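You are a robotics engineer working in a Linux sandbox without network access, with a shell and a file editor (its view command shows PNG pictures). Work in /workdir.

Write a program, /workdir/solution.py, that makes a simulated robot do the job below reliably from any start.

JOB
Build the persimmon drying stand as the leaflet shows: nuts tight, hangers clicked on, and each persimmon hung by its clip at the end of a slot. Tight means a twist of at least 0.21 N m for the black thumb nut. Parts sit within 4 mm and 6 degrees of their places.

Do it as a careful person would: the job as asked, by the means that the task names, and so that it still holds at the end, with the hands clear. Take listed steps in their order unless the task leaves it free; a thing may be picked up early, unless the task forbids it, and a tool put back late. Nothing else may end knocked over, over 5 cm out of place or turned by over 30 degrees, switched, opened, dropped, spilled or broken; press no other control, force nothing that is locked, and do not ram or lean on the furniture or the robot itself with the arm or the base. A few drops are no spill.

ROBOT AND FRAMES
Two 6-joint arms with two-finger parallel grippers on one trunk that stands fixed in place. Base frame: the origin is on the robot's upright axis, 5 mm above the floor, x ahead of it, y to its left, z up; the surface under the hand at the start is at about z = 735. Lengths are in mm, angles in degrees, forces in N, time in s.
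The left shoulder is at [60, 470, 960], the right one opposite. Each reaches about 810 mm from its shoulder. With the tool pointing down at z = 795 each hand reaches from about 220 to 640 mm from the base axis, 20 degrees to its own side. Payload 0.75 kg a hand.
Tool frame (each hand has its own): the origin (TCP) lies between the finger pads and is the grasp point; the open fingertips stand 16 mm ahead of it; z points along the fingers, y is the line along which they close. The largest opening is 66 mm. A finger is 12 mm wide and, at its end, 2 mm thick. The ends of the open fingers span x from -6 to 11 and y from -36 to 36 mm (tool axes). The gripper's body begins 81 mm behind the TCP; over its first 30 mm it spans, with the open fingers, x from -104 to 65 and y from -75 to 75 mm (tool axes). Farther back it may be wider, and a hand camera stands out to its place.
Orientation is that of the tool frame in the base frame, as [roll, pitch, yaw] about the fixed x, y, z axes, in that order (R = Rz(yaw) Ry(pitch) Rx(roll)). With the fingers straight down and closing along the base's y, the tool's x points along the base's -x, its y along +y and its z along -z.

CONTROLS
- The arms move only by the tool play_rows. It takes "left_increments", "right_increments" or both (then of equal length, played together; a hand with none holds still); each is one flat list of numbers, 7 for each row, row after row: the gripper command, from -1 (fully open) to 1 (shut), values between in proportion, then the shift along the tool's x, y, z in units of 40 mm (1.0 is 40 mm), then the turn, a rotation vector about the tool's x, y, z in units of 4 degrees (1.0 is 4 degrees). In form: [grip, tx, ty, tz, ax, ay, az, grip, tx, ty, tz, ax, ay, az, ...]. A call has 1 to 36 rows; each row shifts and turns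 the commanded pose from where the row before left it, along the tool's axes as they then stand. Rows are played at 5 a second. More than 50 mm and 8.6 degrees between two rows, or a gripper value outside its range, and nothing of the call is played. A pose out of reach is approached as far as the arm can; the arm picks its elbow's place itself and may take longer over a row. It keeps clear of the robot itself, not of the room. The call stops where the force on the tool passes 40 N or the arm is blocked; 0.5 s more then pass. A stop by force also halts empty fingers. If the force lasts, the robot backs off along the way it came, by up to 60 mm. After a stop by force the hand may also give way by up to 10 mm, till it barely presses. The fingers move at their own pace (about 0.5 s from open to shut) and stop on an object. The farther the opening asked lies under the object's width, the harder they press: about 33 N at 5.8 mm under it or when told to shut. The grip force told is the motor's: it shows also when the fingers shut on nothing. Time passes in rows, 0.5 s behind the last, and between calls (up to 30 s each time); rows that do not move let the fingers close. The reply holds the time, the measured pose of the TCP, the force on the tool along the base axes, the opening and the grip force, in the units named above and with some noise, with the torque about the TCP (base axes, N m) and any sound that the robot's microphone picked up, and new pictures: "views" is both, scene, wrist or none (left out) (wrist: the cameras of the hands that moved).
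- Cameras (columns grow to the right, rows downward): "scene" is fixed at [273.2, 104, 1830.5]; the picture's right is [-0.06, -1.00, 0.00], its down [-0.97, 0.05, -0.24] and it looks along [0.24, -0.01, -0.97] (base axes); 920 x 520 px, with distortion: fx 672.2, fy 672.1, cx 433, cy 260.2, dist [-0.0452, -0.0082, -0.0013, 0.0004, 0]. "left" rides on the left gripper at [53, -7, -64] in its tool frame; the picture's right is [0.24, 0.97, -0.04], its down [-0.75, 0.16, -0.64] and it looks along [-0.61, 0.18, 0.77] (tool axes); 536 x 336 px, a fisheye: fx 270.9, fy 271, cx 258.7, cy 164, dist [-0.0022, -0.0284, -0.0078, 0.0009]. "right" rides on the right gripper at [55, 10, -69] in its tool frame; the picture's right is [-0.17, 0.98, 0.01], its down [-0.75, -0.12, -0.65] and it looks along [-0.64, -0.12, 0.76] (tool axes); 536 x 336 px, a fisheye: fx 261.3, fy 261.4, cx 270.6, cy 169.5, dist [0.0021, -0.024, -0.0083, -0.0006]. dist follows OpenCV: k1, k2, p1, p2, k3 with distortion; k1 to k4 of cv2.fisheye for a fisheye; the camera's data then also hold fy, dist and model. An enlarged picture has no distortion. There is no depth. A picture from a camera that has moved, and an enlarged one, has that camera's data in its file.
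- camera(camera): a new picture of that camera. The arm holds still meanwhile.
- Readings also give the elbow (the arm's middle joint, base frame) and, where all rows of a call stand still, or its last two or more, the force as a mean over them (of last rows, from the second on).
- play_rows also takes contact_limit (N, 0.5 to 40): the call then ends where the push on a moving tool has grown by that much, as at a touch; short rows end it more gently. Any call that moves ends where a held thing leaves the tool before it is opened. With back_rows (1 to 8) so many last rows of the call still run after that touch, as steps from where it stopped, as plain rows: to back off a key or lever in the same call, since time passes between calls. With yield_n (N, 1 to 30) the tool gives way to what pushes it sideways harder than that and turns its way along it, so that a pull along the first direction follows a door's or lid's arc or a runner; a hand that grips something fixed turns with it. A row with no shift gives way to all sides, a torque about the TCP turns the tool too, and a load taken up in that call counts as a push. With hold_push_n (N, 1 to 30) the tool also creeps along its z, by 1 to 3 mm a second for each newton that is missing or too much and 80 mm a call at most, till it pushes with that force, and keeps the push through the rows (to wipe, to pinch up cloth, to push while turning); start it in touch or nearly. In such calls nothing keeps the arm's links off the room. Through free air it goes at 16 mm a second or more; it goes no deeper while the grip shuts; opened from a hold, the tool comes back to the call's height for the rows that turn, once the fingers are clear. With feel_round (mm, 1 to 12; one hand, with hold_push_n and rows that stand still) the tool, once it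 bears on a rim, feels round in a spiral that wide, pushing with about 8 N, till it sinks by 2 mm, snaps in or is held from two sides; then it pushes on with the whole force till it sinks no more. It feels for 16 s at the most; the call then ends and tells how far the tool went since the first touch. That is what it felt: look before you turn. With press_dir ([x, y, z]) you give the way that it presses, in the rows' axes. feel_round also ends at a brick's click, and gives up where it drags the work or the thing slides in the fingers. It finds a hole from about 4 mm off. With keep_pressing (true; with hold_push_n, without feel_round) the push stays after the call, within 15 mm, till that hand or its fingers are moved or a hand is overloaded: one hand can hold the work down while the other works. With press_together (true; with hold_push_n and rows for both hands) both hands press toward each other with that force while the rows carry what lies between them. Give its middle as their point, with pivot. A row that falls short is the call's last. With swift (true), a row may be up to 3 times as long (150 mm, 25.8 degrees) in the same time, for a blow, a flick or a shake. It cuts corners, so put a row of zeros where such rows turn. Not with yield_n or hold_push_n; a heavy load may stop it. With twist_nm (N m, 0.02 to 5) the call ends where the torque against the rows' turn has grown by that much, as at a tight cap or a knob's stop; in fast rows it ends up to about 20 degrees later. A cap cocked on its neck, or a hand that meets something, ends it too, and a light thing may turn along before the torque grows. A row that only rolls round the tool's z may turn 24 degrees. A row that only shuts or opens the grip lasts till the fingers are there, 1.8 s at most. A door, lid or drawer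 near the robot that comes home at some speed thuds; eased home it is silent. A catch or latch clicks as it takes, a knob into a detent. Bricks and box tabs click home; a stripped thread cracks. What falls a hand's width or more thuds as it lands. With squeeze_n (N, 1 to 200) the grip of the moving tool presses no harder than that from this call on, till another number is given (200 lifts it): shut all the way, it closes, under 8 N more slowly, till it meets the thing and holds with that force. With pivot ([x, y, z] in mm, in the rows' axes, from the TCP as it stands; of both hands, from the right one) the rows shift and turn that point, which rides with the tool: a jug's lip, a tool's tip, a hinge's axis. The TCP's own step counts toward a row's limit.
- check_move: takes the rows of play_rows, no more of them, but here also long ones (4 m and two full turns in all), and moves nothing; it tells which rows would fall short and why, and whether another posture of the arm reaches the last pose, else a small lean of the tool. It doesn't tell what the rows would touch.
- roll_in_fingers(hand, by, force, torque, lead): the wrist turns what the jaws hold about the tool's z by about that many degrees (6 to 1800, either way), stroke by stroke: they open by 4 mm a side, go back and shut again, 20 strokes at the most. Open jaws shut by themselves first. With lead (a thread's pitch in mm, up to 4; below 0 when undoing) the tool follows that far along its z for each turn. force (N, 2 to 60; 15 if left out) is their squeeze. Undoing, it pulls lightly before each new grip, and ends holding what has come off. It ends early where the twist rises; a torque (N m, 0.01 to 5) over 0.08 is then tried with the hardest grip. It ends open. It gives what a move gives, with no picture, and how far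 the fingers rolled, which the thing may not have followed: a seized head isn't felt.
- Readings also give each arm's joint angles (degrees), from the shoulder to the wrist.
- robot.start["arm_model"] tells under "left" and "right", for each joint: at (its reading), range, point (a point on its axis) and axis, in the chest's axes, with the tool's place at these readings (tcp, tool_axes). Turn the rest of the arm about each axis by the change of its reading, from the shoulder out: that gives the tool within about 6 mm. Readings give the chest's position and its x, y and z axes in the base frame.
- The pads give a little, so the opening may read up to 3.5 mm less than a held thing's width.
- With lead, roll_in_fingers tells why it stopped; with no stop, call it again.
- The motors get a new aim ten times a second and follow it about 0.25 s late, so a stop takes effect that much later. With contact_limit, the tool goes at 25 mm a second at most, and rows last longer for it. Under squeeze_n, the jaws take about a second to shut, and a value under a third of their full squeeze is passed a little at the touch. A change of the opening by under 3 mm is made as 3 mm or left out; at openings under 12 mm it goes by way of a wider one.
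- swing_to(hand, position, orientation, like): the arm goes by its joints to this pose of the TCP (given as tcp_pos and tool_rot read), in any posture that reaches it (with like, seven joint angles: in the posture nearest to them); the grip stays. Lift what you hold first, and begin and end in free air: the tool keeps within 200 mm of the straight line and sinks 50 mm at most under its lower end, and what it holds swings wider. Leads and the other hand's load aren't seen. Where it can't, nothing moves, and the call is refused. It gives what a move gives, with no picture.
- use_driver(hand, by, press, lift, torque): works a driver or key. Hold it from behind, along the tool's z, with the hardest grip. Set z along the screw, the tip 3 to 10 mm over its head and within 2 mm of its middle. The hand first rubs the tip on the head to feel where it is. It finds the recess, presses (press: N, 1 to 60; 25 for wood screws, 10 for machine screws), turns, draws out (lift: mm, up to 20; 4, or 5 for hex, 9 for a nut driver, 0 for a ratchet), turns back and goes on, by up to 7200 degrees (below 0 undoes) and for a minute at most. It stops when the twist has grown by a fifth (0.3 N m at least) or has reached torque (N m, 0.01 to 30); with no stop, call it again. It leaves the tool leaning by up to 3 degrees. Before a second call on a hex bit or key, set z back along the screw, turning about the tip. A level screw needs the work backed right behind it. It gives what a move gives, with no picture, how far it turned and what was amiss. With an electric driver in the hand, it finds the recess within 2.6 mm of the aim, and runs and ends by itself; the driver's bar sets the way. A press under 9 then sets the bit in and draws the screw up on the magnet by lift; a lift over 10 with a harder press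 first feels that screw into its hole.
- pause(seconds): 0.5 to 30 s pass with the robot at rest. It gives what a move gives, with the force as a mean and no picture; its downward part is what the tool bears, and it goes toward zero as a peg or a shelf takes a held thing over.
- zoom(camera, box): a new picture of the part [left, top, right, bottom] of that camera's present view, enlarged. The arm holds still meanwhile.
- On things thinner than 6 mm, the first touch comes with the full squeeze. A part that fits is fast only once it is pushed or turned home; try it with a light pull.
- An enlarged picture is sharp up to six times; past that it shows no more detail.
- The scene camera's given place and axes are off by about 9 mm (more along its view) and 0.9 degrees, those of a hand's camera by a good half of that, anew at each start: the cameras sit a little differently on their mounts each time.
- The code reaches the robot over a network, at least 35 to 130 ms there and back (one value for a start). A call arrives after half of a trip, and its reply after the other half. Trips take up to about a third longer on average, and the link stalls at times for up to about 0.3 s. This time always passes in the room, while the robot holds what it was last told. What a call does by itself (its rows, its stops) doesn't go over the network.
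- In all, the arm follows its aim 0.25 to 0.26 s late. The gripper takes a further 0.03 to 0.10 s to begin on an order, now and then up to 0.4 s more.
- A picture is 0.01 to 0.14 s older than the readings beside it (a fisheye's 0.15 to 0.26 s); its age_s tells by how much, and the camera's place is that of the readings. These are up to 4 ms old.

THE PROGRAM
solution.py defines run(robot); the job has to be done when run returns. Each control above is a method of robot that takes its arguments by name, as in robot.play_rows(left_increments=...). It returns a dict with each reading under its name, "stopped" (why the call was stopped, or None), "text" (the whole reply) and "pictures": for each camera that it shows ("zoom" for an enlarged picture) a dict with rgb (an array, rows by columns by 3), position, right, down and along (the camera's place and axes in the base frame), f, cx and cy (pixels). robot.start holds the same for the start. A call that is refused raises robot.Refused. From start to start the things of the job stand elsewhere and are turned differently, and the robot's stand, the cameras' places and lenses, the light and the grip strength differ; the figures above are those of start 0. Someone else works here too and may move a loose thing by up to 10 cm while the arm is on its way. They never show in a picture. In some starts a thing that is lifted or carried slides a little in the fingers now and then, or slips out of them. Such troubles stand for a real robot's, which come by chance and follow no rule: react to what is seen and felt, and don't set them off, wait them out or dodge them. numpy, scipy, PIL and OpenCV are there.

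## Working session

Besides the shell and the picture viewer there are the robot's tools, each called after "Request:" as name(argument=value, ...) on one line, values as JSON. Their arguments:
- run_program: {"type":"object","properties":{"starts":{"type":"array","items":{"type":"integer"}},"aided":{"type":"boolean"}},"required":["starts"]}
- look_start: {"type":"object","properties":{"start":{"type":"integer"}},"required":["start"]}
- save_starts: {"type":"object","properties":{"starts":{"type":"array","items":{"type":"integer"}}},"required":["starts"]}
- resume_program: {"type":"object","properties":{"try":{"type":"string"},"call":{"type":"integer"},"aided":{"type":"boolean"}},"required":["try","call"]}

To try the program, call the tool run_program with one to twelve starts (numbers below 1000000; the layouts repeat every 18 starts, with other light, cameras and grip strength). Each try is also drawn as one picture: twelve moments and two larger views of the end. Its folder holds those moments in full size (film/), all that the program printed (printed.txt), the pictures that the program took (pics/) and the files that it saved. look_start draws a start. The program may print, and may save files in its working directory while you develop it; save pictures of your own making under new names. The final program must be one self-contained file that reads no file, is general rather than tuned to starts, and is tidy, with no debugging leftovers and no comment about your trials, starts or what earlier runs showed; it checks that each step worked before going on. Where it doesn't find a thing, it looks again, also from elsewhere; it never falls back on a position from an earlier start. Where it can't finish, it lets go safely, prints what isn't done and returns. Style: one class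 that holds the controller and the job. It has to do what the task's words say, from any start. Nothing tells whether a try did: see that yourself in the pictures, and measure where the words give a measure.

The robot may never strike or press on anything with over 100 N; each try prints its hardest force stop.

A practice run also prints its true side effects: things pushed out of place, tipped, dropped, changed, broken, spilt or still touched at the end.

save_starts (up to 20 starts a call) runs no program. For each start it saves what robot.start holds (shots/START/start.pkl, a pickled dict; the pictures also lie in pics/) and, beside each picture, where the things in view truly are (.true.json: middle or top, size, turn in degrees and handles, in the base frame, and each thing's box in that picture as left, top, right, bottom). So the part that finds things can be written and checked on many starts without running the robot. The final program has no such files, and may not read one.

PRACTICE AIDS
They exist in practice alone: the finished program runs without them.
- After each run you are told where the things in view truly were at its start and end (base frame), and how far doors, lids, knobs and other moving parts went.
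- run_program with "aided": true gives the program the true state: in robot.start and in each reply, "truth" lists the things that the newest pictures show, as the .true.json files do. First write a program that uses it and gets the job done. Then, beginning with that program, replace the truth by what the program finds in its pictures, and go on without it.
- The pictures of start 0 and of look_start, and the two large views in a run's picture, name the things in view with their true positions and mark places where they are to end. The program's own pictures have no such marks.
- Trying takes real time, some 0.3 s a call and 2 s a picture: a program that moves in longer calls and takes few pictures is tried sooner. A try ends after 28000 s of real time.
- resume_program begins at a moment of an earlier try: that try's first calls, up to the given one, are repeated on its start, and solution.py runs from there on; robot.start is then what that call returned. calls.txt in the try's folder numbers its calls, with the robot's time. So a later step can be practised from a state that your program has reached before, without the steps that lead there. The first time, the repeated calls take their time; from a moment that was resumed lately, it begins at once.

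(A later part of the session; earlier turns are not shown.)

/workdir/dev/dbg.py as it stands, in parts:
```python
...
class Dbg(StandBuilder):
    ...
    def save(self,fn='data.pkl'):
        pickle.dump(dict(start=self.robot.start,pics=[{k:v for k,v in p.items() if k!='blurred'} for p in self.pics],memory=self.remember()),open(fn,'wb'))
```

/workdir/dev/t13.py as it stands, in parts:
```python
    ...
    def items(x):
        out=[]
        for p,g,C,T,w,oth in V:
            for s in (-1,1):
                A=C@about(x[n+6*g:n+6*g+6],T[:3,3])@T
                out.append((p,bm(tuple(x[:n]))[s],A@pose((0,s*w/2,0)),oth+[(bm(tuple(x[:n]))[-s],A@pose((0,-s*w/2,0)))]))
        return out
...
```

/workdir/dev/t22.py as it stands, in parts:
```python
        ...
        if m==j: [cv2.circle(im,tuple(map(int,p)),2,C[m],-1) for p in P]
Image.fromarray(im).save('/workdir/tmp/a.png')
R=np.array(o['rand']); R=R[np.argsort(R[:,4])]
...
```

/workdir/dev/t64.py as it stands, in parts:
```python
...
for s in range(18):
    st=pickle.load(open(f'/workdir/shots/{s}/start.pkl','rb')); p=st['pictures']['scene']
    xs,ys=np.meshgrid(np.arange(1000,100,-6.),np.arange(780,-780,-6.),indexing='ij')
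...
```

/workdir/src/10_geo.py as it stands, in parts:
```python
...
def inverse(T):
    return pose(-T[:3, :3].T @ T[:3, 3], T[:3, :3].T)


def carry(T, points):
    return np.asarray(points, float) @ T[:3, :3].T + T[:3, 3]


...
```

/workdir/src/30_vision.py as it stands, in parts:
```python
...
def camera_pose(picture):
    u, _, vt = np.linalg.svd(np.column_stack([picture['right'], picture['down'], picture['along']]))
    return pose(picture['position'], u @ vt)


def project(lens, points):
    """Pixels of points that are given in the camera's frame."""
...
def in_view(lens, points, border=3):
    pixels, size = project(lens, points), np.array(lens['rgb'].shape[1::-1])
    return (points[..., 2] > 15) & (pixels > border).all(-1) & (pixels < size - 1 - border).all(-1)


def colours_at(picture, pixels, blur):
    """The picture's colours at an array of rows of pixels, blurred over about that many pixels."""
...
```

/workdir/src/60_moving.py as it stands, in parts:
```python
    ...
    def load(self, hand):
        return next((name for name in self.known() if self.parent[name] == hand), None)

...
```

```bash
cd /workdir; cat src/20_shapes.py src/30_vision.py; cat dev/dbg.py dev/sv.py dev/allsv.sh dev/se.py dev/lk.py
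```

```text
# --------------------------------------------------------------------------------------------------- shapes

AIR, PALE, BROWN, ORANGE, GREEN, BLACK, HOLE, WHITE, STEEL, FINGER, HIDDEN = range(11)


def solid(corners, material):
    """A convex body: its corners, face planes, and edges with the normals of their two faces."""
    corners = np.asarray(corners, float)
    hull = ConvexHull(corners)
    planes, edges, normals = hull.equations, [], []
    for i, neighbours in enumerate(hull.neighbors):
        for k, j in enumerate(neighbours):
            if i < j and planes[i, :3] @ planes[j, :3] < 0.9995:
                edges.append(np.delete(hull.simplices[i], k))
                normals.append(planes[[i, j], :3])
    middle = (corners.min(0) + corners.max(0)) / 2
    return dict(corners=corners, triangles=corners[hull.simplices], planes=np.unique(planes.round(5), axis=0),
                edges=np.array(edges), normals=np.array(normals), material=material, middle=middle,
                radius=np.linalg.norm(corners - middle, axis=1).max())


def box(length, width, low, high, material, x=0.0, y=0.0):
    return solid(list(product((x - length / 2, x + length / 2), (y - width / 2, y + width / 2), (low, high))), material)


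def lathe(rings, sides, material, x=0.0):
    """A body through regular polygons, given as (height, radius)."""
    angles = (np.arange(sides) + 0.5) * 2 * np.pi / sides
    return solid([(x + r * np.cos(a), r * np.sin(a), z) for z, r in rings for a in angles], material)


def skin(solids, spacing):
    """Points all over some bodies."""
    points = []
    for a, b, c in np.concatenate([s['triangles'] for s in solids]):
        n = int(max(np.linalg.norm([b - a, c - a, c - b], axis=1)) / spacing) + 1
        points += [a + (i * (b - a) + j * (c - a)) / n for i in range(n + 1) for j in range(n + 1 - i)]
    points = np.array(points)
    thinned = points[np.unique(np.round(points / spacing), axis=0, return_index=True)[1]]
    return np.concatenate([thinned] + [s['corners'] for s in solids])


# The kit at its nominal size; the filter finds the common scale.
SPAN, PITCH = 135.0, 72.0
SOLE_TOP, THROAT, TENON, POST_TOP, STUD = 26.0, 24.9, 21.3, 104.0, 31.2
BEAM_TOP, NOTCH_FLOOR, NOTCH = 22.0, 17.0, 30.0
PLATE_LOW, PLATE_TOP, SLOT_END, HANGER_END = 15.1, 19.1, 46.5, 72.4
STEM, HEAD_LOW, HEAD_TOP = 2.5, 66.0, 76.0
LANDS = [-155] + [k * PITCH + s * NOTCH / 2 for k in (-1, 0, 1) for s in (-1, 1)] + [155]
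PRONG = [(SLOT_END, 3.1, PLATE_TOP), (62.5, 3.1, PLATE_TOP), (HANGER_END, 7.1, PLATE_LOW + 1),
         (HANGER_END, 14, PLATE_LOW + 1), (62.5, 14, PLATE_TOP), (SLOT_END, 14, PLATE_TOP)]
LEG = [(17.9, 0), (17.9, PLATE_LOW), (14.4, PLATE_LOW), (14.4, 3), (16.5, 0)]
STUD_TOP, STAND_TOP = POST_TOP + STUD, SOLE_TOP + POST_TOP + BEAM_TOP
SHAPES = {
    'sole': [box(330, 160, 0, THROAT, BROWN), box(247.2, 22.8, THROAT, SOLE_TOP, BROWN)]
    + [box(330, 68.6, THROAT, SOLE_TOP, BROWN, 0, s * 45.7) for s in (-1, 1)]
    + [box(18.6, 22.8, THROAT, SOLE_TOP, BROWN, s * 155.7) for s in (-1, 1)]
    + [box(20.7, 20.7, THROAT - 1, THROAT + 0.001, HOLE, s * SPAN) for s in (-1, 1)],
    'block': [box(120, 70, 0, 26, BROWN)],
    'post': [box(26, 26, 0, POST_TOP, PALE), lathe([(-TENON, 11.6), (1.8 - TENON, 14.1), (0, 14.1)], 4, PALE),
             lathe([(POST_TOP, 3.7), (STUD_TOP - 3, 3.9), (STUD_TOP, 1.8)], 16, STEEL)],
    'beam': [box(310, 28, 0, NOTCH_FLOOR, PALE)]
    + [box(b - a, 28, NOTCH_FLOOR, BEAM_TOP, PALE, (a + b) / 2) for a, b in zip(LANDS[::2], LANDS[1::2])]
    + [lathe([(BEAM_TOP - 1, 4.6), (BEAM_TOP + 0.001, 4.6)], 16, HOLE, s * SPAN) for s in (-1, 1)],
    'nut': [lathe([(4, 15.05), (16, 15.05)], 10, BLACK), lathe([(15, 4.4), (16.001, 4.4)], 16, HOLE),
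            lathe([(0, 9), (4, 9)], 16, STEEL)],
    'hanger': [box(2 * SLOT_END, 28, PLATE_LOW, PLATE_TOP, GREEN), box(26.2, 16.2, PLATE_TOP, 32.2, GREEN)]
    + [solid([(s * x, y, z) for x, z in LEG for y in (-14, 14)], GREEN) for s in (-1, 1)]
    + [solid([(s * x, t * y, z) for x, y, top in PRONG for z in (PLATE_LOW, top)], GREEN)
       for s, t in product((-1, 1), repeat=2)],
    'persimmon': [lathe([(0, 11.6), (6.3, 22.8), (17.6, 27.3), (31, 27.5), (43.8, 23.1), (49.5, 10)], 28, ORANGE),
                  lathe([(45, 21), (48, 21), (51, 4)], 8, HIDDEN),
                  lathe([(50, STEM), (HEAD_LOW, STEM)], 12, WHITE),
                  lathe([(HEAD_LOW, 7.42), (HEAD_TOP - 1, 7.42), (HEAD_TOP + 0.3, 6.2)], 20, WHITE)],
}

TIP = 16.0
# Cross-sections of a finger in the tool's frame: z, and the ranges of x and of y outward from half the opening.
SECTIONS = [(TIP, (-1.5, 8.5), (-0.1, 1.5)), (-18, (-14.3, 15), (3.4, 16.7)), (-33, (-21, 35), (5, 25)),
            (-46, (-21, 35), (6, 26)), (-85, (-18, 22), (8, 28))]
FINGERS = {s: [solid([(x, s * y, z) for z, xs, ys in sections for x in xs for y in ys], material)
               for sections, material in ((SECTIONS[:2], FINGER), (SECTIONS[1:], HIDDEN))] for s in (-1, 1)}
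PALM = [box(64, 150, -115, -81, HIDDEN), box(70, 80, -215, -115, HIDDEN), box(76, 54, -155, -79, HIDDEN, -72)]
BRACKET = [box(38, 52, -100, -60, HIDDEN, 50)]
PLINTH = ([box(376, 1400, 600, 841, HIDDEN)], np.eye(4))
BACKDROP = ([box(400, 1400, 600, 1050, HIDDEN, 980)], np.eye(4))  # where the leaflet stands
LIMB = [box(1, 1, 0, 1, HIDDEN)]
FINGER_SKIN = {s: skin(finger, 6) for s, finger in FINGERS.items()}
PALM_SKIN = skin(PALM + BRACKET, 14)
HAND_CORNERS = np.concatenate([s['corners'] for s in PALM + BRACKET + FINGERS[1]])
SKINS = {kind: skin(solids, 8) for kind, solids in SHAPES.items()}


def hull_of(opening):
    """Points all over a hand."""
    return np.concatenate([PALM_SKIN, *(points + s * opening / 2 * Y for s, points in FINGER_SKIN.items())])


def distance(bodies, points, far=60.0):
    """How near the points come to (solids, placement) pairs; below zero if one is inside."""
    least = far
    for solids, T in bodies:
        inner, scale = carry(np.linalg.inv(T), points), np.linalg.norm(T[:3, 0])
        for s in solids:
            near = inner[((inner - s['middle'])**2).sum(1) < (s['radius'] + max(least, 0))**2]
            if len(near):
                least = min(least, scale * (near @ s['planes'][:, :3].T + s['planes'][:, 3]).max(1).min())
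    return least


def cast(bodies, rays):
    """First hit of each ray from the origin on (solids, placement) pairs: range, normal and material."""
    reach, normal, material = np.full(len(rays), 1e6), np.zeros((len(rays), 3)), np.zeros(len(rays), int)
    for solids, T in bodies:
        back = np.linalg.inv(T)
        eye, ways = back[:3, 3], rays @ back[:3, :3].T
        square = (ways * ways).sum(1)
        for s in solids:
            to = s['middle'] - eye
            near = np.flatnonzero(to @ to - (ways @ to)**2 / square < s['radius']**2)
            if not len(near):
                continue
            slope = ways[near] @ s['planes'][:, :3].T
            slope[np.abs(slope) < 1e-9] = 1e-9
            t = -(s['planes'][:, :3] @ eye + s['planes'][:, 3]) / slope
            enter = np.where(slope < 0, t, -1e9)
            face, first = enter.argmax(1), enter.max(1)
            hit = (first < np.where(slope > 0, t, 1e9).min(1)) & (first > 0) & (first < reach[near])
            reach[near[hit]], material[near[hit]] = first[hit], s['material']
            normal[near[hit]] = unit(s['planes'][face[hit], :3] @ T[:3, :3].T)
    return reach, normal, material


# ------------------------------------------------------------------------------------------------- pictures

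def camera_pose(picture):
    u, _, vt = np.linalg.svd(np.column_stack([picture['right'], picture['down'], picture['along']]))
    return pose(picture['position'], u @ vt)


def project(lens, points):
    """Pixels of points that are given in the camera's frame."""
    x, y, z = np.moveaxis(np.asarray(points, float), -1, 0)
    if lens.get('model') == 'fisheye':
        r = np.maximum(np.hypot(x, y), 1e-9)
        t = np.minimum(np.arctan2(r, z), 1.45)
        k = t * np.polyval([*lens['dist'][::-1], 1], t * t) / r
    else:
        k = 1 / np.maximum(z, 1.0)
        if lens.get('model') == 'radial':
            r2 = np.minimum((x * x + y * y) * k * k, 1.5)
            k = k * (1 + lens['dist'][0] * r2 + lens['dist'][1] * r2 * r2)
    return np.stack([lens['cx'] + lens['f'] * k * x, lens['cy'] + lens.get('fy', lens['f']) * k * y], -1)


def in_view(lens, points, border=3):
    pixels, size = project(lens, points), np.array(lens['rgb'].shape[1::-1])
    return (points[..., 2] > 15) & (pixels > border).all(-1) & (pixels < size - 1 - border).all(-1)


def colours_at(picture, pixels, blur):
    """The picture's colours at an array of rows of pixels, blurred over about that many pixels."""
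    level = 2**int(np.clip(np.round(np.log2(blur)), 0, 3))
    blurred, stride = picture.setdefault('blurred', {}), max(level // 2, 1)
    if level not in blurred:
        blurred[level] = cv2.GaussianBlur(picture['rgb'], (0, 0), 0.7 * level)[::stride, ::stride].copy()
    where = (pixels / stride).astype(np.float32)
    return cv2.remap(blurred[level], where, None, cv2.INTER_LINEAR, borderMode=cv2.BORDER_REPLICATE).astype(np.float32)


def likeness(picture, colours, material):
    """How much colours look like a material."""
    r, g, b = np.moveaxis(colours, -1, 0)
    total, top = r + g + b + 12, np.maximum(np.maximum(r, g), b)
    light = top / picture['light']
    if material in (PALE, BROWN, ORANGE):
        return ramp((r - b) / total + 0.05 * (material == PALE), 0.04, 0.11) * ramp((r - g) / total, -0.055, -0.015)
    if material == GREEN:
        return ramp((g - r) / total, 0.06, 0.14) * ramp((g - b) / total, 0.05, 0.13)
    if material == BLACK:
        glossy = ramp(np.abs(r - g) / total, 0.05, 0.03) * ramp(np.abs(b - g) / total, 0.05, 0.03) * ramp(light, 1.1, 0.9)
        return np.maximum(ramp(light, 0.62, 0.38) * ramp(np.abs(g - r) / total, 0.3, 0.15), 0.8 * glossy)
    if material in (HOLE, FINGER):
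        return ramp(light, 1.1, 0.5)
    if material == WHITE:
        return ramp(np.minimum(np.minimum(r, g), b) / (top + 1), 0.55, 0.75) * ramp(light, 0.2, 0.6)
    return np.ones_like(r)


def fitness(picture, before, after, sides):
    """How well the colours on the two sides of edges (a row for each edge) go with the materials expected there."""
    out = np.ones(before.shape[:-1])
    for pair in np.unique(sides, axis=0):
        rows = (sides == pair).all(1)
        for colours, own, opposite in ((before[rows], *pair), (after[rows], *pair[::-1])):
            if own != AIR:
                out[rows] *= 0.1 + 0.9 * likeness(picture, colours, own)
            elif opposite not in (STEEL, WHITE):
                out[rows] *= 1 - 0.55 * likeness(picture, colours, opposite)
    return out


def contrast(before, after):
    step = ((after - before)**2).sum(-1) / ((before + after).sum(-1) * 2 / 3 + 16)
    return step / (step + 0.36)


def outline(picture, solids, T, scenery=None, spacing=3.0, most=300):
    """Marks on a body's visible edges: the point, its pixel, the way across the edge and the materials on both sides."""
    eye, ends = np.linalg.inv(T)[:3, 3], []
    for s in solids:
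        pairs = s['corners'][s['edges']]
        front = np.einsum('efk,ek->ef', s['normals'], eye - pairs[:, 0]) > 0
        sharp = (s['normals'][:, 0] * s['normals'][:, 1]).sum(1) < 0.6
        ends.append(pairs[(front[:, 0] != front[:, 1]) | (front.all(1) & sharp)])
    ends = np.concatenate(ends)
    seen = project(picture, carry(T, ends))
    count = np.clip(np.linalg.norm(seen[:, 1] - seen[:, 0], axis=1) / spacing, 1, 150).astype(int)
    edge = np.repeat(np.arange(len(ends)), count)
    way = ends[edge, 1] - ends[edge, 0]
    points = ends[edge, 0] + np.concatenate([(np.arange(n) + 0.5) / n for n in count])[:, None] * way
    keep = some_of(np.flatnonzero(in_view(picture, carry(T, points))), 3 * most)
    there, ahead = carry(T, points[keep]), carry(T, points[keep] + 0.1 * unit(way[keep]))
    pixels = project(picture, there)
    across = unit(project(picture, ahead) - pixels)[:, ::-1] * [1, -1]
    beside = np.concatenate([pixels - 0.1 * across, pixels + 0.1 * across]) - [picture['cx'], picture['cy']]
    hits = cast(scenery or [(solids, T)], unit(np.column_stack([beside, np.full(len(beside), picture['f'])])))
    reach, normal, material = (a.reshape(2, len(there), *a.shape[1:]) for a in hits)
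    if solids[0]['material'] == FINGER:
        material[material < FINGER] = AIR
    elif solids[0]['material'] != BLACK:
        material[(material == HIDDEN) & (reach > reach.min(0) + 3)] = AIR
    visible = (np.abs(reach.min(0) - np.linalg.norm(there, axis=1)) < 1) & (material != HIDDEN).all(0)
    visible &= ~((material == FINGER).any(0) & (material == BLACK).any(0))
    differs = (material[0] != material[1]) | (np.abs(reach[0] - reach[1]) > 2) | ((normal[0] * normal[1]).sum(1) < 0.8)
    keep = some_of(np.flatnonzero(visible & differs), most)
    return dict(points=there[keep], pixels=pixels[keep], across=across[keep], sides=material[:, keep].T)


def some_of(items, most):
    return items[np.linspace(0, len(items) - 1, min(most, len(items))).astype(int)]


def edges_near(picture, marks, span):
    """For each mark the five likeliest edges within a span of pixels across it: their offsets and strengths."""
    coarse = max(1.0, span / 14)
    offsets = coarse * np.arange(-span / coarse - 3.5, span / coarse + 3.6, 0.5)
    at = marks['pixels'][:, None] + offsets[:, None] * marks['across'][:, None]
    along = coarse * marks['across'][:, None, ::-1] * [1, -1]
    line = sum(colours_at(picture, at + k * along, coarse) for k in (-1.2, 0, 1.2)) / 3
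    step = np.linalg.norm(line[:, 8:-4] - line[:, 4:-8], axis=2)
    left, middle, right = step[:, :-2], step[:, 1:-1], step[:, 2:]
    peak = (middle >= left) & (middle > right)
    where = offsets[7:-7] + peak * coarse * 0.25 * (left - right) / np.minimum(left - 2 * middle + right, -1e-6)
    strength = peak * contrast(line[:, 5:-9], line[:, 9:-5])
    strength *= fitness(picture, line[:, 2:-12], line[:, 12:-2], marks['sides'])
    best = np.argsort(-strength, axis=1)[:, :5]
    return np.take_along_axis(where, best, 1), np.take_along_axis(strength, best, 1)


def match_edges(slopes, where, strength, weight, wide, narrow, starts):
    """Finds the state, with a unit normal prior, that moves the marks onto edges.

    The tolerance of each mark shrinks from wide to narrow. Gives the best state that any of the starts leads to,
    its information matrix and how well each mark is met.
    """
    states, trust = starts, weight * np.minimum(1, 2 * strength.max(1))
    for t in np.linspace(0, 1.2, 11):
        sigma = wide * (narrow / wide)**min(t, 1)
        share = strength * np.exp(-0.5 * ((where - (states @ slopes.T)[..., None]) / sigma[:, None])**2)
        total = share.sum(2)
        pull = slopes.T * (trust * total / (total + 0.15) / sigma**2)[:, None]
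        information = pull @ slopes + np.eye(slopes.shape[1])
        states = np.linalg.solve(information, pull @ ((share * where).sum(2) / (total + 1e-9))[..., None])[..., 0]
    met = (strength * np.exp(-0.5 * ((where - (states @ slopes.T)[..., None]) / (1.7 * narrow[:, None]))**2)).max(2)
    best = np.argmax(met @ weight / weight.sum() - 0.004 * (states**2).sum(1))
    return states[best], information[best], met[best]


"""Development wrapper: logging, truth comparison, overlays."""
import os
os.environ['OMP_NUM_THREADS']='1'; os.environ['OPENBLAS_NUM_THREADS']='1'
import glob, pickle, time, types, sys
from PIL import Image
core = types.ModuleType('core'); SRC=''.join(open(f).read() for f in sorted(glob.glob('/workdir/src/*.py')))
import linecache; linecache.cache['core.py']=(len(SRC),None,SRC.splitlines(True),'core.py')
exec(compile(SRC,'core.py','exec'),core.__dict__); sys.modules['core']=core
from core import *
np.set_printoptions(precision=2, suppress=True, linewidth=220)
def truth_things(tr):
    out=[]
    for t in tr or []:
        k=t['name'].split()[-1]
        if k in COUNT: out.append((k,np.array(t['centre']),t['yaw']+(90 if k in('hanger','block') else 0),t['tilt']))
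    return out
class Dbg(StandBuilder):
    draw=False; keep=False
    def __init__(self, robot, out='log.txt'):
        self.f=open(out,'w') if out else sys.stdout; self.pics=[]; self.t0=time.time(); self.count=0; self.truth=robot.start.get('truth'); self.quiet=0
        super().__init__(robot)
    def log(self,*a): print(f"[{time.time()-self.t0:4.0f} {self.reply['clock']:5.0f}]",*[round(float(x),2) if isinstance(x,(float,np.floating)) else x for x in a],file=self.f,flush=True)
    def overlay(self,p,names=None,fn=None,hands=False):
        im=p['rgb'].copy(); view=inverse(self.where(p['camera'],p['joints']))
        for n in names or self.known():
            m=outline(p,SHAPES[kind_of(n)],view@self.sized(self.where(n,p['joints'])),self.scenery(p),most=500,spacing=5)
            for u,v in np.round(m['pixels']).astype(int): im[v,u]=(255,0,255)
        if hands:
            for solids,T in self.scenery(p)[len(self.known()):]:
                for s in solids:
                    for e in s['edges']:
                        P=carry(T,np.linspace(*s['corners'][e],20)); P=P[P[:,2]>5]
                        if len(P)>1: cv2.polylines(im,[np.round(project(p,P)).astype(np.int32)],False,(255,255,0))
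        if p['camera']!='scene camera': im=im[::-1,::-1]
        if fn: Image.fromarray(im).save(fn)
        return im
    def compare(self,names=None):
        th=truth_things(self.truth); out=[]
        for n in names or self.parts:
            if n not in self.parent: out.append((n,None)); continue
            k=kind_of(n); S=SKINS[k]; c=self.point(n,(S.min(0)+S.max(0))/2); T=self.where(n)
            c2=[t for t in th if t[0]==k]
            if not c2: continue
            t=min(c2,key=lambda t:np.linalg.norm(t[1]-c))
            out.append((n,np.r_[c-t[1],wrap(yaw_of(T)-t[2],PERIOD[k]) if k!='persimmon' else 0,tilt_of(T)-t[3]]))
        return out
    def snap(self,*a,**k):
        r=super().snap(*a,**k)
        for p in r:
            p['id']=self.count; self.count+=1
            if self.keep: self.pics.append(p)
        return r
    def fit(self,names,pictures,*a,**k):
        q=super().fit(names,pictures,*a,**k)
        if not self.quiet: print(f"{names[0] if len(names)==1 else len(names)}@{','.join(str(p['id'])+p['camera'][0] for p in pictures) if len(pictures)<5 else 'all'}:{q:.2f}",end=' ',file=self.f)
        return q
    def search(self,names,pictures,*a,**k):
        t=time.time(); r=super().search(names,pictures,*a,**k)
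        if not self.quiet: self.log('search',names[0],r,time.time()-t)
        return r
    def save(self,fn='data.pkl'):
        pickle.dump(dict(start=self.robot.start,pics=[{k:v for k,v in p.items() if k!='blurred'} for p in self.pics],memory=self.remember()),open(fn,'wb'))
"""Replay surveys: sv.py [-v] folders"""
from replay import *
class SV(Replay):
    def __init__(s,folder):
        s.D=pickle.load(open(folder+'/survey.pkl','rb')); s.i=0; Dbg.__init__(s,types.SimpleNamespace(start=s.D['start']),None); s.quiet=1
    def anchor(s,h): pass
    def refresh(s): pass
    def brief(s,tag=''):
        E=s.compare(); m=np.median([e for _,e in E if e is not None] or [np.zeros(5)],0)
        print(tag,len(s.known()),round(s.scale,3),m[:3].round(1),*[n+(str((e-m).round(0)) if e is not None else '?') for n,e in E if e is None or np.abs(e-m).max()>4],f'{time.time()-s.t0:.0f}s',flush=True)
    def search_missing(s,p):
        super().search_missing(p)
        if s.verbose: s.brief('  sm')
    def fit(s,names,pics,*a,**k):
        q=super().fit(names,pics,*a,**k)
        if s.verbose and (len(names)>1 or names[0] in SIDE or k.get('within')): print(f"{len(names) if len(names)>1 else names[0][:3]}:{q:.2f}",end=' ')
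        return q
if __name__=='__main__':
    for f in sys.argv[1:]:
        if f!='-v': B=SV(f); B.verbose='-v' in sys.argv; B.survey(); B.brief(f[-11:])
cd /workdir/dev; F=(../runs/03[23]_start*); (python3 sv.py ${F[@]:0:8} > /tmp/k1 2>&1 & python3 sv.py ${F[@]:8} > /tmp/k2 2>&1; wait); cat /tmp/k1 /tmp/k2 | cut -c1-260
"""se.py run id : replay a logged search"""
from t32 import *
def again(run,i,show=True):
    tag=sorted(glob.glob(f'/workdir/runs/{run}/ck_*.pkl'))[0].split('ck_')[-1][:-4]
    C=loadck(run,tag); mem,names,P,a=pickle.load(open(f'/workdir/runs/{run}/se_{int(i):03d}.pkl','rb')); C.recall(mem); C.quiet=1
    print(names,a[0].ravel(),len(a[1]),[p['camera'][0] for p in P]); fit=C.fit
    def f2(n,p,*x,**k):
        b=C.where(n[0]); q=fit(n,p,least=.2); e=C.where(n[0])
        if show: print(f'  {rr(b[:3,3],0)} y{yaw_of(b):.0f} t{tilt_of(b):.0f} -> {q:.2f} {rr(e[:3,3],0)} y{yaw_of(e):.0f} t{tilt_of(e):.0f}',C.is_vacant(kind_of(n[0]),e))
        return q if q>=.5 else 0
    C.fit=f2; t=time.time(); r=C.search(names,P,*a,fallen=True); print(r,time.time()-t,*((C.where(names[0])[:3,3],tilt_of(C.where(names[0]))) if r else ())); return C,P
if __name__=='__main__':
    C,P=again(*sys.argv[1:3]); sheet([C.overlay(p) for p in P[:4]],w=390)
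"""lk.py run:id[:name] ... : refit a logged look, draw met (green) and unmet (red) marks"""
from t32 import *
import core
def refit(run,i,name=None,least=.05):
    tag=sorted(glob.glob(f'/workdir/runs/{run}/ck_*.pkl'))[0].split('ck_')[-1][:-4]
    C=loadck(run,tag); mem,n,P=pickle.load(open(f'/workdir/runs/{run}/lk_{int(i):03d}.pkl','rb')); C.recall(mem); C.quiet=1; name=[x for x in n if x.startswith(name or '')][0]
    rec=[]; last={}; o,m=core.outline,core.match_edges
    def o2(p,*a,**k):
        r=o(p,*a,**k)
        if len(r['points'])>=12: rec.append((p,r))
        return r
    def m2(*a):
        r=m(*a); last.update(met=r[2],rec=list(rec),state=r[0]); rec.clear(); return r
    core.outline,core.match_edges=o2,m2; q=C.fit([name],P,least=least); core.outline,core.match_edges=o,m
    ims=[]; k=0
    for p,r in last.get('rec',[]):
        im=p['rgb'].copy(); met=last['met'][k:k+len(r['points'])]; k+=len(met)
        for (u,v),g,s in zip(r['pixels'],met,r['sides']): cv2.circle(im,(int(u),int(v)),2 if s[0]!=s[1] else 1,(int(255*(1-g)),int(255*g),255*int(g<.2)),-1)
        ims.append(im[::-1,::-1])
    print(run,i,name,round(q,2),round(float(last['state']@last['state']),1) if last else None,(C.local[name]-mem[1][name])[:3,3].round(1)); return ims
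if __name__=='__main__': sheet([im for a in sys.argv[1:] for im in refit(*a.split(':'))],w=390)
```

```bash
cd /workdir; ls runs/045_start40 | head -20; ls runs/045_start40/pics | head -12; head -20 runs/045_start40/log.txt | cut -c1-300; ls runs/*/survey.pkl | wc -l; nproc; df -h /workdir | tail -1
```

```text
calls.txt
ck_beam.pkl
ck_end.pkl
ck_post_-1.pkl
ck_post_1.pkl
ck_sole.pkl
ck_survey.pkl
ck_trouble447.pkl
ck_trouble851.pkl
film
film.png
lags.txt
lk_113.pkl
lk_114.pkl
lk_115.pkl
lk_116.pkl
lk_119.pkl
lk_120.pkl
lk_121.pkl
lk_122.pkl
000_left.json
000_left.png
000_right.json
000_right.png
000_scene.json
000_scene.png
006_zoom.json
006_zoom.png
007_zoom.json
007_zoom.png
008_zoom.json
008_zoom.png
[ 204   107] FIND hanger 1
[ 509   399] SWING left [-0.0 1.7 -2.8 0.2 1.5 -0.6] 55
[ 573   445] FOUND hanger 1 NOT
[ 573   445] FIND hanger 2
[ 939   735] SWING left [0.1 -0.5 1.0 -0.0 -0.7 0.1] 15
[ 988   767] FOUND hanger 2 NOT
[ 988   767] FIND hanger 3
[1387  1091] FOUND hanger 3 NOT
[1387  1091] refreshed
[1387  1091] SURVEY 13 0.95 [-2.0 -2.1 -1.2 0.0 0.1] hanger 1 MISSING hanger 2 MISSING hanger 3 MISSING
[1387  1091] CK survey 293
[1390  1091] GRASP persimmon 2 left lean 5 w 14.25 [462 170 739]
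persimmon 2@113l:0.88 [1403  1116] look persimmon 2 d[0.6 0.3 0.1]0.6 e[-0.6 -1.7 -0.5 0.0 0.0]
[1405  1119] settle 1 [0.1 -1.0 -3.5] [-0.0 -0.4 -0.1] 0.24
persimmon 2@114l:0.82 persimmon 2@114l:0.00 [1411  1125] look persimmon 2 d[0.0 0.4 1.3]0.6 e[-1.1 -2.1 -2.2 0.0 0.4]
persimmon 2@115l:0.84 persimmon 2@115l:0.00 [1416  1130] look persimmon 2 d[-0.0 0.1 0.9]0.3 e[0.2 -2.9 -2.3 0.0 0.4]
[1419  1133] settle 1 [-1.3 -0.2 -5.1] [-0.2 -0.4 -0.5] 0.16
persimmon 2@116l,117r,118s:0.85 persimmon 2@116l,117r,118s:0.00 [1424  1137] look persimmon 2 d[-0.1 -0.3 -0.4]0.2 e[-0.1 -2.0 0.2 0.0 0.2]
[1426  1137] GRASP persimmon 1 left lean 25 w 14.25 [368 187 739]
[1432  1148] SWING left [0.1 0.0 -0.2 0.2 0.1 -1.5] 61
61
2
/dev/vda        252G   23G   59G  28% /
```

```bash
cd /workdir; cat tools/mont.py | head -30; python3 - <<'E'
from PIL import Image
a=Image.open('runs/045_start40/pics/000_scene.png'); b=Image.open('runs/045_start40/pics/000_right.png')
im=Image.new('RGB',(920+536,520)); im.paste(a,(0,0)); im.paste(b,(920,0)); im.save('tmp/a.jpg',quality=90)
E
```

```text
import sys
from PIL import Image, ImageDraw
out, cols, w = sys.argv[1], int(sys.argv[2]), int(sys.argv[3])
fs = sys.argv[4:]
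ims = [Image.open(f).convert('RGB') for f in fs]
h = max(int(i.height*w/i.width) for i in ims)
rows = (len(ims)+cols-1)//cols
M = Image.new('RGB', (cols*w, rows*h))
for k, (i, f) in enumerate(zip(ims, fs)):
    j = i.resize((w, int(i.height*w/i.width)), Image.LANCZOS)
    ImageDraw.Draw(j).text((3, 3), f.split('/')[-1], fill=(255, 255, 0))
    M.paste(j, ((k % cols)*w, (k//cols)*h))
M.save(out, quality=92)
```

View /workdir/tmp/a.jpg

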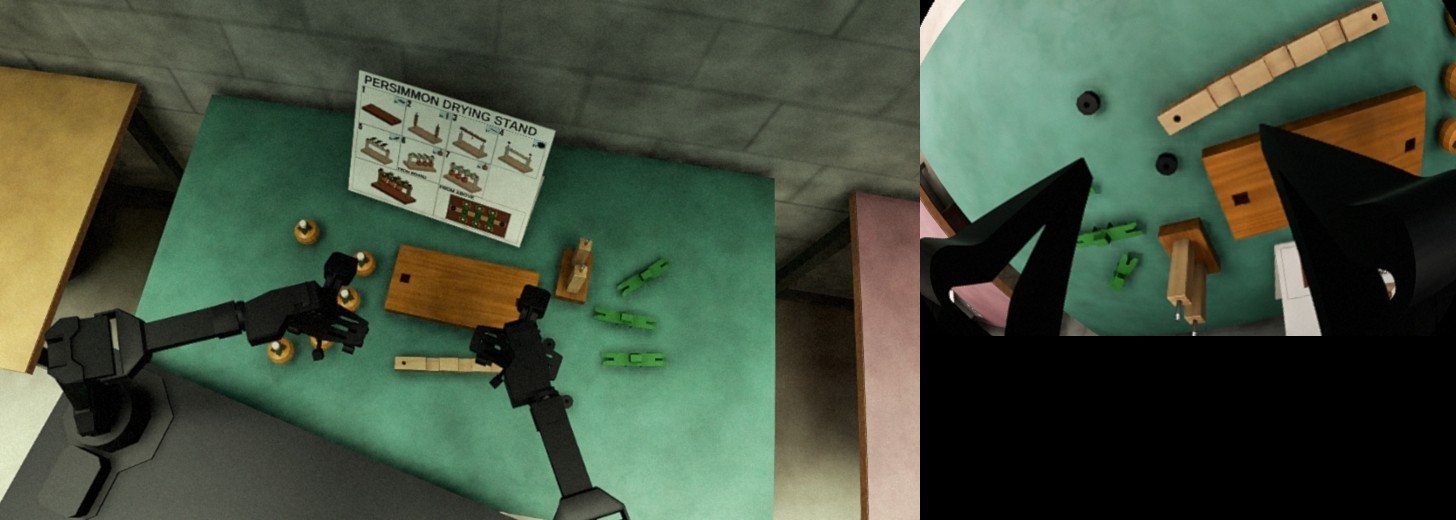

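Request:
save_starts(starts=[200,201,202,203,204,205,206,207,208,209,210,211,212,213,214,215,216,217,218,219])

```text
shots/200: start.pkl, pics/000_scene.true.json, pics/000_right.true.json, pics/000_left.true.json
shots/201: start.pkl, pics/000_scene.true.json, pics/000_right.true.json, pics/000_left.true.json
shots/202: start.pkl, pics/000_scene.true.json, pics/000_right.true.json, pics/000_left.true.json
shots/203: start.pkl, pics/000_scene.true.json, pics/000_right.true.json, pics/000_left.true.json
shots/204: start.pkl, pics/000_scene.true.json, pics/000_right.true.json, pics/000_left.true.json
shots/205: start.pkl, pics/000_scene.true.json, pics/000_right.true.json, pics/000_left.true.json
shots/206: start.pkl, pics/000_scene.true.json, pics/000_right.true.json, pics/000_left.true.json
shots/207: start.pkl, pics/000_scene.true.json, pics/000_right.true.json, pics/000_left.true.json
shots/208: start.pkl, pics/000_scene.true.json, pics/000_right.true.json, pics/000_left.true.json
shots/209: start.pkl, pics/000_scene.true.json, pics/000_right.true.json, pics/000_left.true.json
shots/210: start.pkl, pics/000_scene.true.json, pics/000_right.true.json, pics/000_left.true.json
shots/211: start.pkl, pics/000_scene.true.json, pics/000_right.true.json, pics/000_left.true.json
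shots/212: start.pkl, pics/000_scene.true.json, pics/000_right.true.json, pics/000_left.true.json
shots/213: start.pkl, pics/000_scene.true.json, pics/000_right.true.json, pics/000_left.true.json
shots/214: start.pkl, pics/000_scene.true.json, pics/000_right.true.json, pics/000_left.true.json
shots/215: start.pkl, pics/000_scene.true.json, pics/000_right.true.json, pics/000_left.true.json
shots/216: start.pkl, pics/000_scene.true.json, pics/000_right.true.json, pics/000_left.true.json
shots/217: start.pkl, pics/000_scene.true.json, pics/000_right.true.json, pics/000_left.true.json
shots/218: start.pkl, pics/000_scene.true.json, pics/000_right.true.json, pics/000_left.true.json
shots/219: start.pkl, pics/000_scene.true.json, pics/000_right.true.json, pics/000_left.true.json
```

Request:
save_starts(starts=[220,221,222,223,224,225,226,227,228,229,230,231,232,233,234,235,236,237,238,239])

```text
shots/220: start.pkl, pics/000_scene.true.json, pics/000_right.true.json, pics/000_left.true.json
shots/221: start.pkl, pics/000_scene.true.json, pics/000_right.true.json, pics/000_left.true.json
shots/222: start.pkl, pics/000_scene.true.json, pics/000_right.true.json, pics/000_left.true.json
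shots/223: start.pkl, pics/000_scene.true.json, pics/000_right.true.json, pics/000_left.true.json
shots/224: start.pkl, pics/000_scene.true.json, pics/000_right.true.json, pics/000_left.true.json
shots/225: start.pkl, pics/000_scene.true.json, pics/000_right.true.json, pics/000_left.true.json
shots/226: start.pkl, pics/000_scene.true.json, pics/000_right.true.json, pics/000_left.true.json
shots/227: start.pkl, pics/000_scene.true.json, pics/000_right.true.json, pics/000_left.true.json
shots/228: start.pkl, pics/000_scene.true.json, pics/000_right.true.json, pics/000_left.true.json
shots/229: start.pkl, pics/000_scene.true.json, pics/000_right.true.json, pics/000_left.true.json
shots/230: start.pkl, pics/000_scene.true.json, pics/000_right.true.json, pics/000_left.true.json
shots/231: start.pkl, pics/000_scene.true.json, pics/000_right.true.json, pics/000_left.true.json
shots/232: start.pkl, pics/000_scene.true.json, pics/000_right.true.json, pics/000_left.true.json
shots/233: start.pkl, pics/000_scene.true.json, pics/000_right.true.json, pics/000_left.true.json
shots/234: start.pkl, pics/000_scene.true.json, pics/000_right.true.json, pics/000_left.true.json
shots/235: start.pkl, pics/000_scene.true.json, pics/000_right.true.json, pics/000_left.true.json
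shots/236: start.pkl, pics/000_scene.true.json, pics/000_right.true.json, pics/000_left.true.json
shots/237: start.pkl, pics/000_scene.true.json, pics/000_right.true.json, pics/000_left.true.json
shots/238: start.pkl, pics/000_scene.true.json, pics/000_right.true.json, pics/000_left.true.json
shots/239: start.pkl, pics/000_scene.true.json, pics/000_right.true.json, pics/000_left.true.json
```

Request:
save_starts(starts=[240,241,242,243,244,245,246,247,248,249,250,251,252,253,254,255,256,257,258,259])

```text
shots/240: start.pkl, pics/000_scene.true.json, pics/000_right.true.json, pics/000_left.true.json
shots/241: start.pkl, pics/000_scene.true.json, pics/000_right.true.json, pics/000_left.true.json
shots/242: start.pkl, pics/000_scene.true.json, pics/000_right.true.json, pics/000_left.true.json
shots/243: start.pkl, pics/000_scene.true.json, pics/000_right.true.json, pics/000_left.true.json
shots/244: start.pkl, pics/000_scene.true.json, pics/000_right.true.json, pics/000_left.true.json
shots/245: start.pkl, pics/000_scene.true.json, pics/000_right.true.json, pics/000_left.true.json
shots/246: start.pkl, pics/000_scene.true.json, pics/000_right.true.json, pics/000_left.true.json
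shots/247: start.pkl, pics/000_scene.true.json, pics/000_right.true.json, pics/000_left.true.json
shots/248: start.pkl, pics/000_scene.true.json, pics/000_right.true.json, pics/000_left.true.json
shots/249: start.pkl, pics/000_scene.true.json, pics/000_right.true.json, pics/000_left.true.json
shots/250: start.pkl, pics/000_scene.true.json, pics/000_right.true.json, pics/000_left.true.json
shots/251: start.pkl, pics/000_scene.true.json, pics/000_right.true.json, pics/000_left.true.json
shots/252: start.pkl, pics/000_scene.true.json, pics/000_right.true.json, pics/000_left.true.json
shots/253: start.pkl, pics/000_scene.true.json, pics/000_right.true.json, pics/000_left.true.json
shots/254: start.pkl, pics/000_scene.true.json, pics/000_right.true.json, pics/000_left.true.json
shots/255: start.pkl, pics/000_scene.true.json, pics/000_right.true.json, pics/000_left.true.json
shots/256: start.pkl, pics/000_scene.true.json, pics/000_right.true.json, pics/000_left.true.json
shots/257: start.pkl, pics/000_scene.true.json, pics/000_right.true.json, pics/000_left.true.json
shots/258: start.pkl, pics/000_scene.true.json, pics/000_right.true.json, pics/000_left.true.json
shots/259: start.pkl, pics/000_scene.true.json, pics/000_right.true.json, pics/000_left.true.json
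```

```bash
cd /workdir; ls shots | tr '\n' ' '; python3 - <<'E'
from PIL import Image, ImageDraw
import glob,os
ks=sorted(int(d) for d in os.listdir('shots') if d.isdigit() and int(d)>=200)
W,H=180,120
M=Image.new('RGB',(W*9,H*((len(ks)+8)//9)))
for i,k in enumerate(ks):
    im=Image.open(f'shots/{k}/pics/000_scene.png').convert('RGB'); w,h=im.size
    im=im.crop((w*.17,h*.12,w*.83,h*.92)).resize((W,H),Image.LANCZOS); ImageDraw.Draw(im).text((2,2),str(k),fill=(255,255,0)); M.paste(im,(i%9*W,i//9*H))
M.save('tmp/a.jpg',quality=90); print(len(ks))
E
```

```text
0 1 10 11 12 13 14 15 16 17 18 19 2 20 200 201 202 203 204 205 206 207 208 209 21 210 211 212 213 214 215 216 217 218 219 220 221 222 223 224 225 226 227 228 229 230 231 232 233 234 235 236 237 238 239 240 241 242 243 244 245 246 247 248 249 250 251 252 253 254 255 256 257 258 259 3 32 33 36 4 5 50 51 6 68 7 8 9 60
```

View /workdir/tmp/a.jpg

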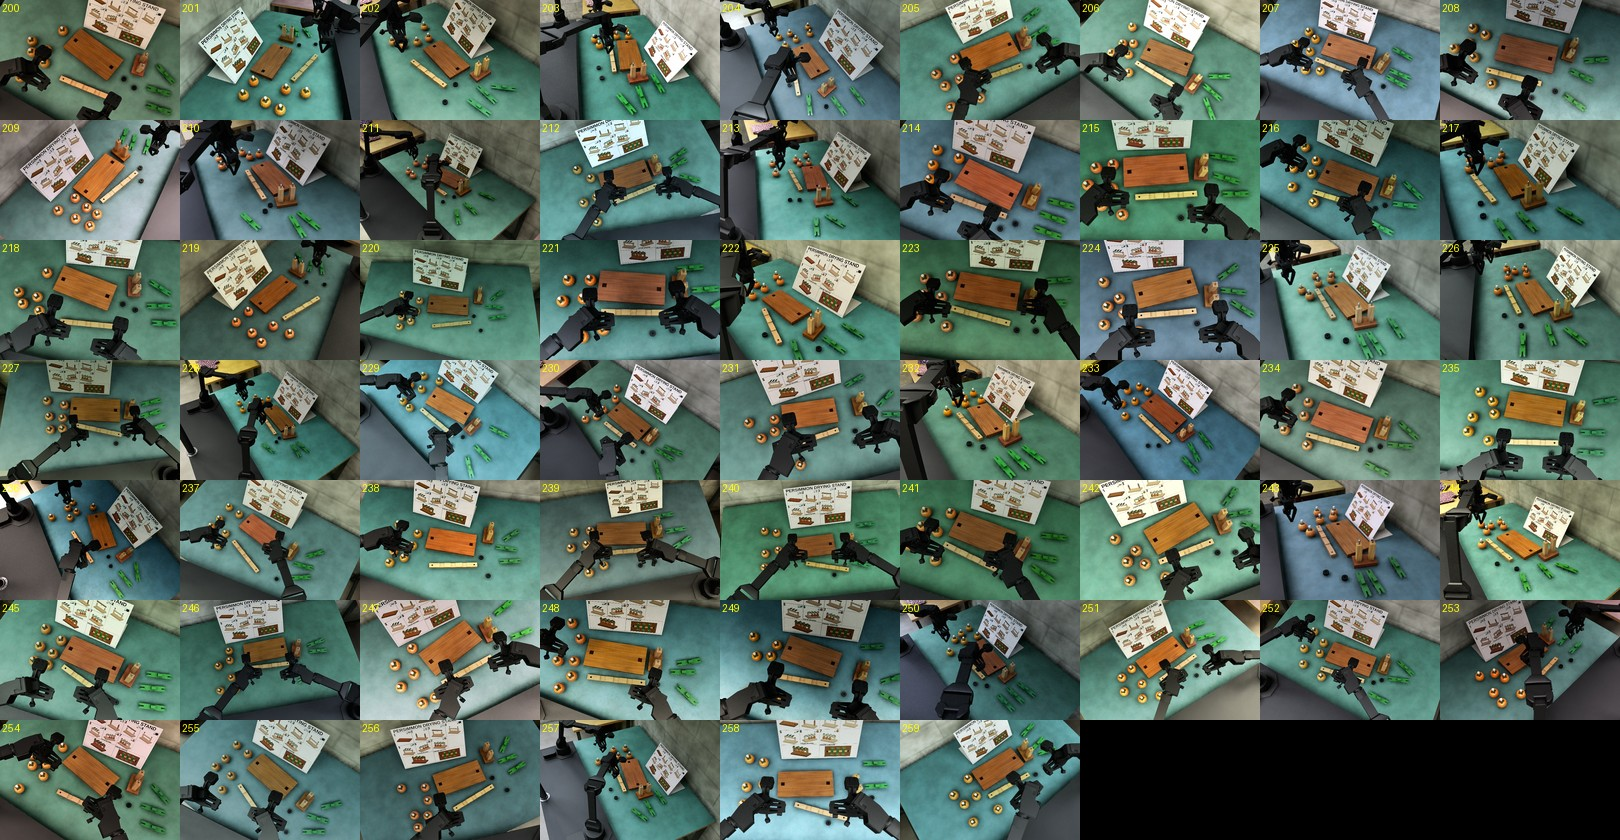

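```bash
cd /workdir; python3 - <<'E'
import json
d=json.load(open('shots/215/pics/000_scene.true.json')); print(str(d)[:700])
E
cat dev/replay.py dev/t32.py | head -60; python3 -c "import matplotlib" 
```

```text
{'time_s': 0.0, 'things': [{'name': 'drying stand sole', 'centre': [596.0, 95.0, 746.0], 'size': [347.0, 168.0, 27.0], 'yaw': -83.0, 'tilt': 0, 'foot_top_z': [733.0, 760.0], 'box': [301, 178, 524, 297]}, {'name': 'notched beam', 'centre': [456.0, 32.0, 744.0], 'size': [326.0, 29.0, 23.0], 'yaw': -84.0, 'tilt': 0, 'foot_top_z': [733.0, 756.0], 'box': [342, 307, 553, 340]}, {'name': 'stand post', 'centre': [578.0, -150.0, 821.0], 'size': [27.0, 27.0, 165.0], 'yaw': 91.0, 'tilt': 0, 'foot_top_z': [738.0, 903.0], 'box': [555, 221, 588, 260]}, {'name': 'stand post', 'centre': [645.0, -155.0, 821.0], 'size': [27.0, 27.0, 165.0], 'yaw': -3.0, 'tilt': 0, 'foot_top_z': [738.0, 903.0], 'box': [558, 17
from dbg import *
class Replay(Dbg):
    verbose=True
    def __init__(self, folder):
        self.D=pickle.load(open(folder+'/data.pkl','rb')); self.i=0
        super().__init__(types.SimpleNamespace(start=self.D['start']),None)
    def swing(self,*a,**k): pass
    def grip(self,*a,**k): pass
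    def snap(self,camera,*a,**k):
        P=self.D['pics']
        if P[self.i]['camera']!=camera+' camera':
            if camera=='scene': return []
            while P[self.i]['camera']!=camera+' camera': self.i+=1
        p=P[self.i]; self.i+=1; self.joints=dict(p['joints']); self.drift(self.joints); self.pics.append(p); return [p]
def sheet(ims,fn='/workdir/tmp/a.jpg',cols=4,w=450):
    ims=[cv2.resize(np.ascontiguousarray(i),(w,int(w*i.shape[0]/i.shape[1])),interpolation=cv2.INTER_AREA) for i in ims]
    H=max(i.shape[0] for i in ims); rows=-(-len(ims)//cols); out=np.zeros((rows*H,cols*w,3),np.uint8)
    for k,i in enumerate(ims): out[k//cols*H:k//cols*H+i.shape[0],k%cols*w:k%cols*w+w]=i
    Image.fromarray(out).save(fn,quality=90)
from drive import *
from replay import sheet
def loadck(run,tag):
    d=pickle.load(open(f'/workdir/runs/{run}/ck_{tag}.pkl','rb')); d.pop('n'); B=Dbg.__new__(Dbg); B.__dict__.update(d); B.f=sys.stdout; B.t0=time.time(); B.pics=[]; return B
if __name__=='__main__':
    B=loadck('034_start2','end'); ims=[]
    for f in sorted(glob.glob('/workdir/runs/034_start2/se_*.pkl')):
        mem,names,P,a=pickle.load(open(f,'rb')); B.recall(mem); print(f[-10:],a[0].ravel(),[p['camera'][0] for p in P])
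        for p in P[:2]:
            if p['camera'][0]=='s' and len(ims)>2: continue
            im=p['rgb'].copy(); s=PLINTH[0][0]
            for e in s['edges']:
                Q=carry(B.view(p),np.linspace(*np.maximum(s['corners'][e],[-1e3,-1e3,B.where('table')[2,3]]),60)); Q=Q[Q[:,2]>5]
                if len(Q)>1: cv2.polylines(im,[np.round(project(p,Q)).astype(np.int32)],False,(255,255,0),2)
            ims.append(im)
    sheet(ims[:12],w=380)Traceback (most recent call last):
  File "<string>", line 1, in <module>
    import matplotlib
ModuleNotFoundError: No module named 'matplotlib'
```

```bash
cd /workdir/dev; cat > t70.py <<'E'
from dbg import *
import json
rows=[]
for d in sorted(glob.glob('/workdir/shots/*')):
    S=pickle.load(open(d+'/start.pkl','rb'))
    for cam,p in S['pictures'].items():
        th=json.load(open(f'{d}/pics/000_{cam}.true.json'))['things']
        pts=carry(inverse(camera_pose(p)),list(product(np.linspace(230,680,30),np.linspace(-520,520,60),[738])))
        pts=pts[in_view(p,pts)]; c=colours_at(p,project(p,pts)[None],2)[0]
        c=c[c.max(1)>40]; ch=c/(c.sum(1,keepdims=True)+12); tab=np.median(ch,0)
        im=cv2.GaussianBlur(p['rgb'],(0,0),1).astype(float); H=[]
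        for t in th:
            if 'hanger' in t['name']:
                l,tp,r,b=[max(v,0) for v in t['box']]; x=im[tp:b,l:r].reshape(-1,3); x=x/(x.sum(1,keepdims=True)+12)
                if len(x)>400: H.append(x)
        h=np.full(3,np.nan)
        if H:
            H=np.vstack(H); s=H[:,1]-np.maximum(H[:,0],H[:,2]); h=np.median(H[s>=np.percentile(s,90)],0)
        rows.append((d.split('/')[-1],cam,tab,h))
im=np.full((700,900,3),255,np.uint8)
def xy(c): return int(100+(c[1]-c[0])*1300),int(560-(c[1]-c[2])*1100)
for v in np.arange(0,.6,.1):
    cv2.line(im,(int(100+v*1300),0),(int(100+v*1300),700),(210,210,210)); cv2.line(im,(0,int(560-v*1100)),(900,int(560-v*1100)),(210,210,210))
for k,cam,t,h in rows:
    col=(255,0,0) if cam=='scene' else (0,0,255)
    cv2.circle(im,xy(t),3,col,-1)
    if np.isfinite(h[0]) and (cam!='left'): cv2.circle(im,xy(h),3,col,1); cv2.line(im,xy(t),xy(h),(255,200,200) if cam=='scene' else (200,200,255))
    if t[1]-t[2]>.09: cv2.putText(im,k,xy(t),0,.35,(0,0,0))
Image.fromarray(im).save('/workdir/tmp/a.png')
E
python3 t70.py
```

```text
Traceback (most recent call last):
  File "/workdir/dev/t70.py", line 14, in <module>
    l,tp,r,b=[max(v,0) for v in t['box']]; x=im[tp:b,l:r].reshape(-1,3); x=x/(x.sum(1,keepdims=True)+12)
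                                ~^^^^^^^
KeyError: 'box'
```

```bash
cd /workdir/dev; sed -i "s/if 'hanger' in t\['name'\]:/if 'hanger' in t['name'] and 'box' in t:/" t70.py; python3 t70.py && echo ok
```

```text
ok
```

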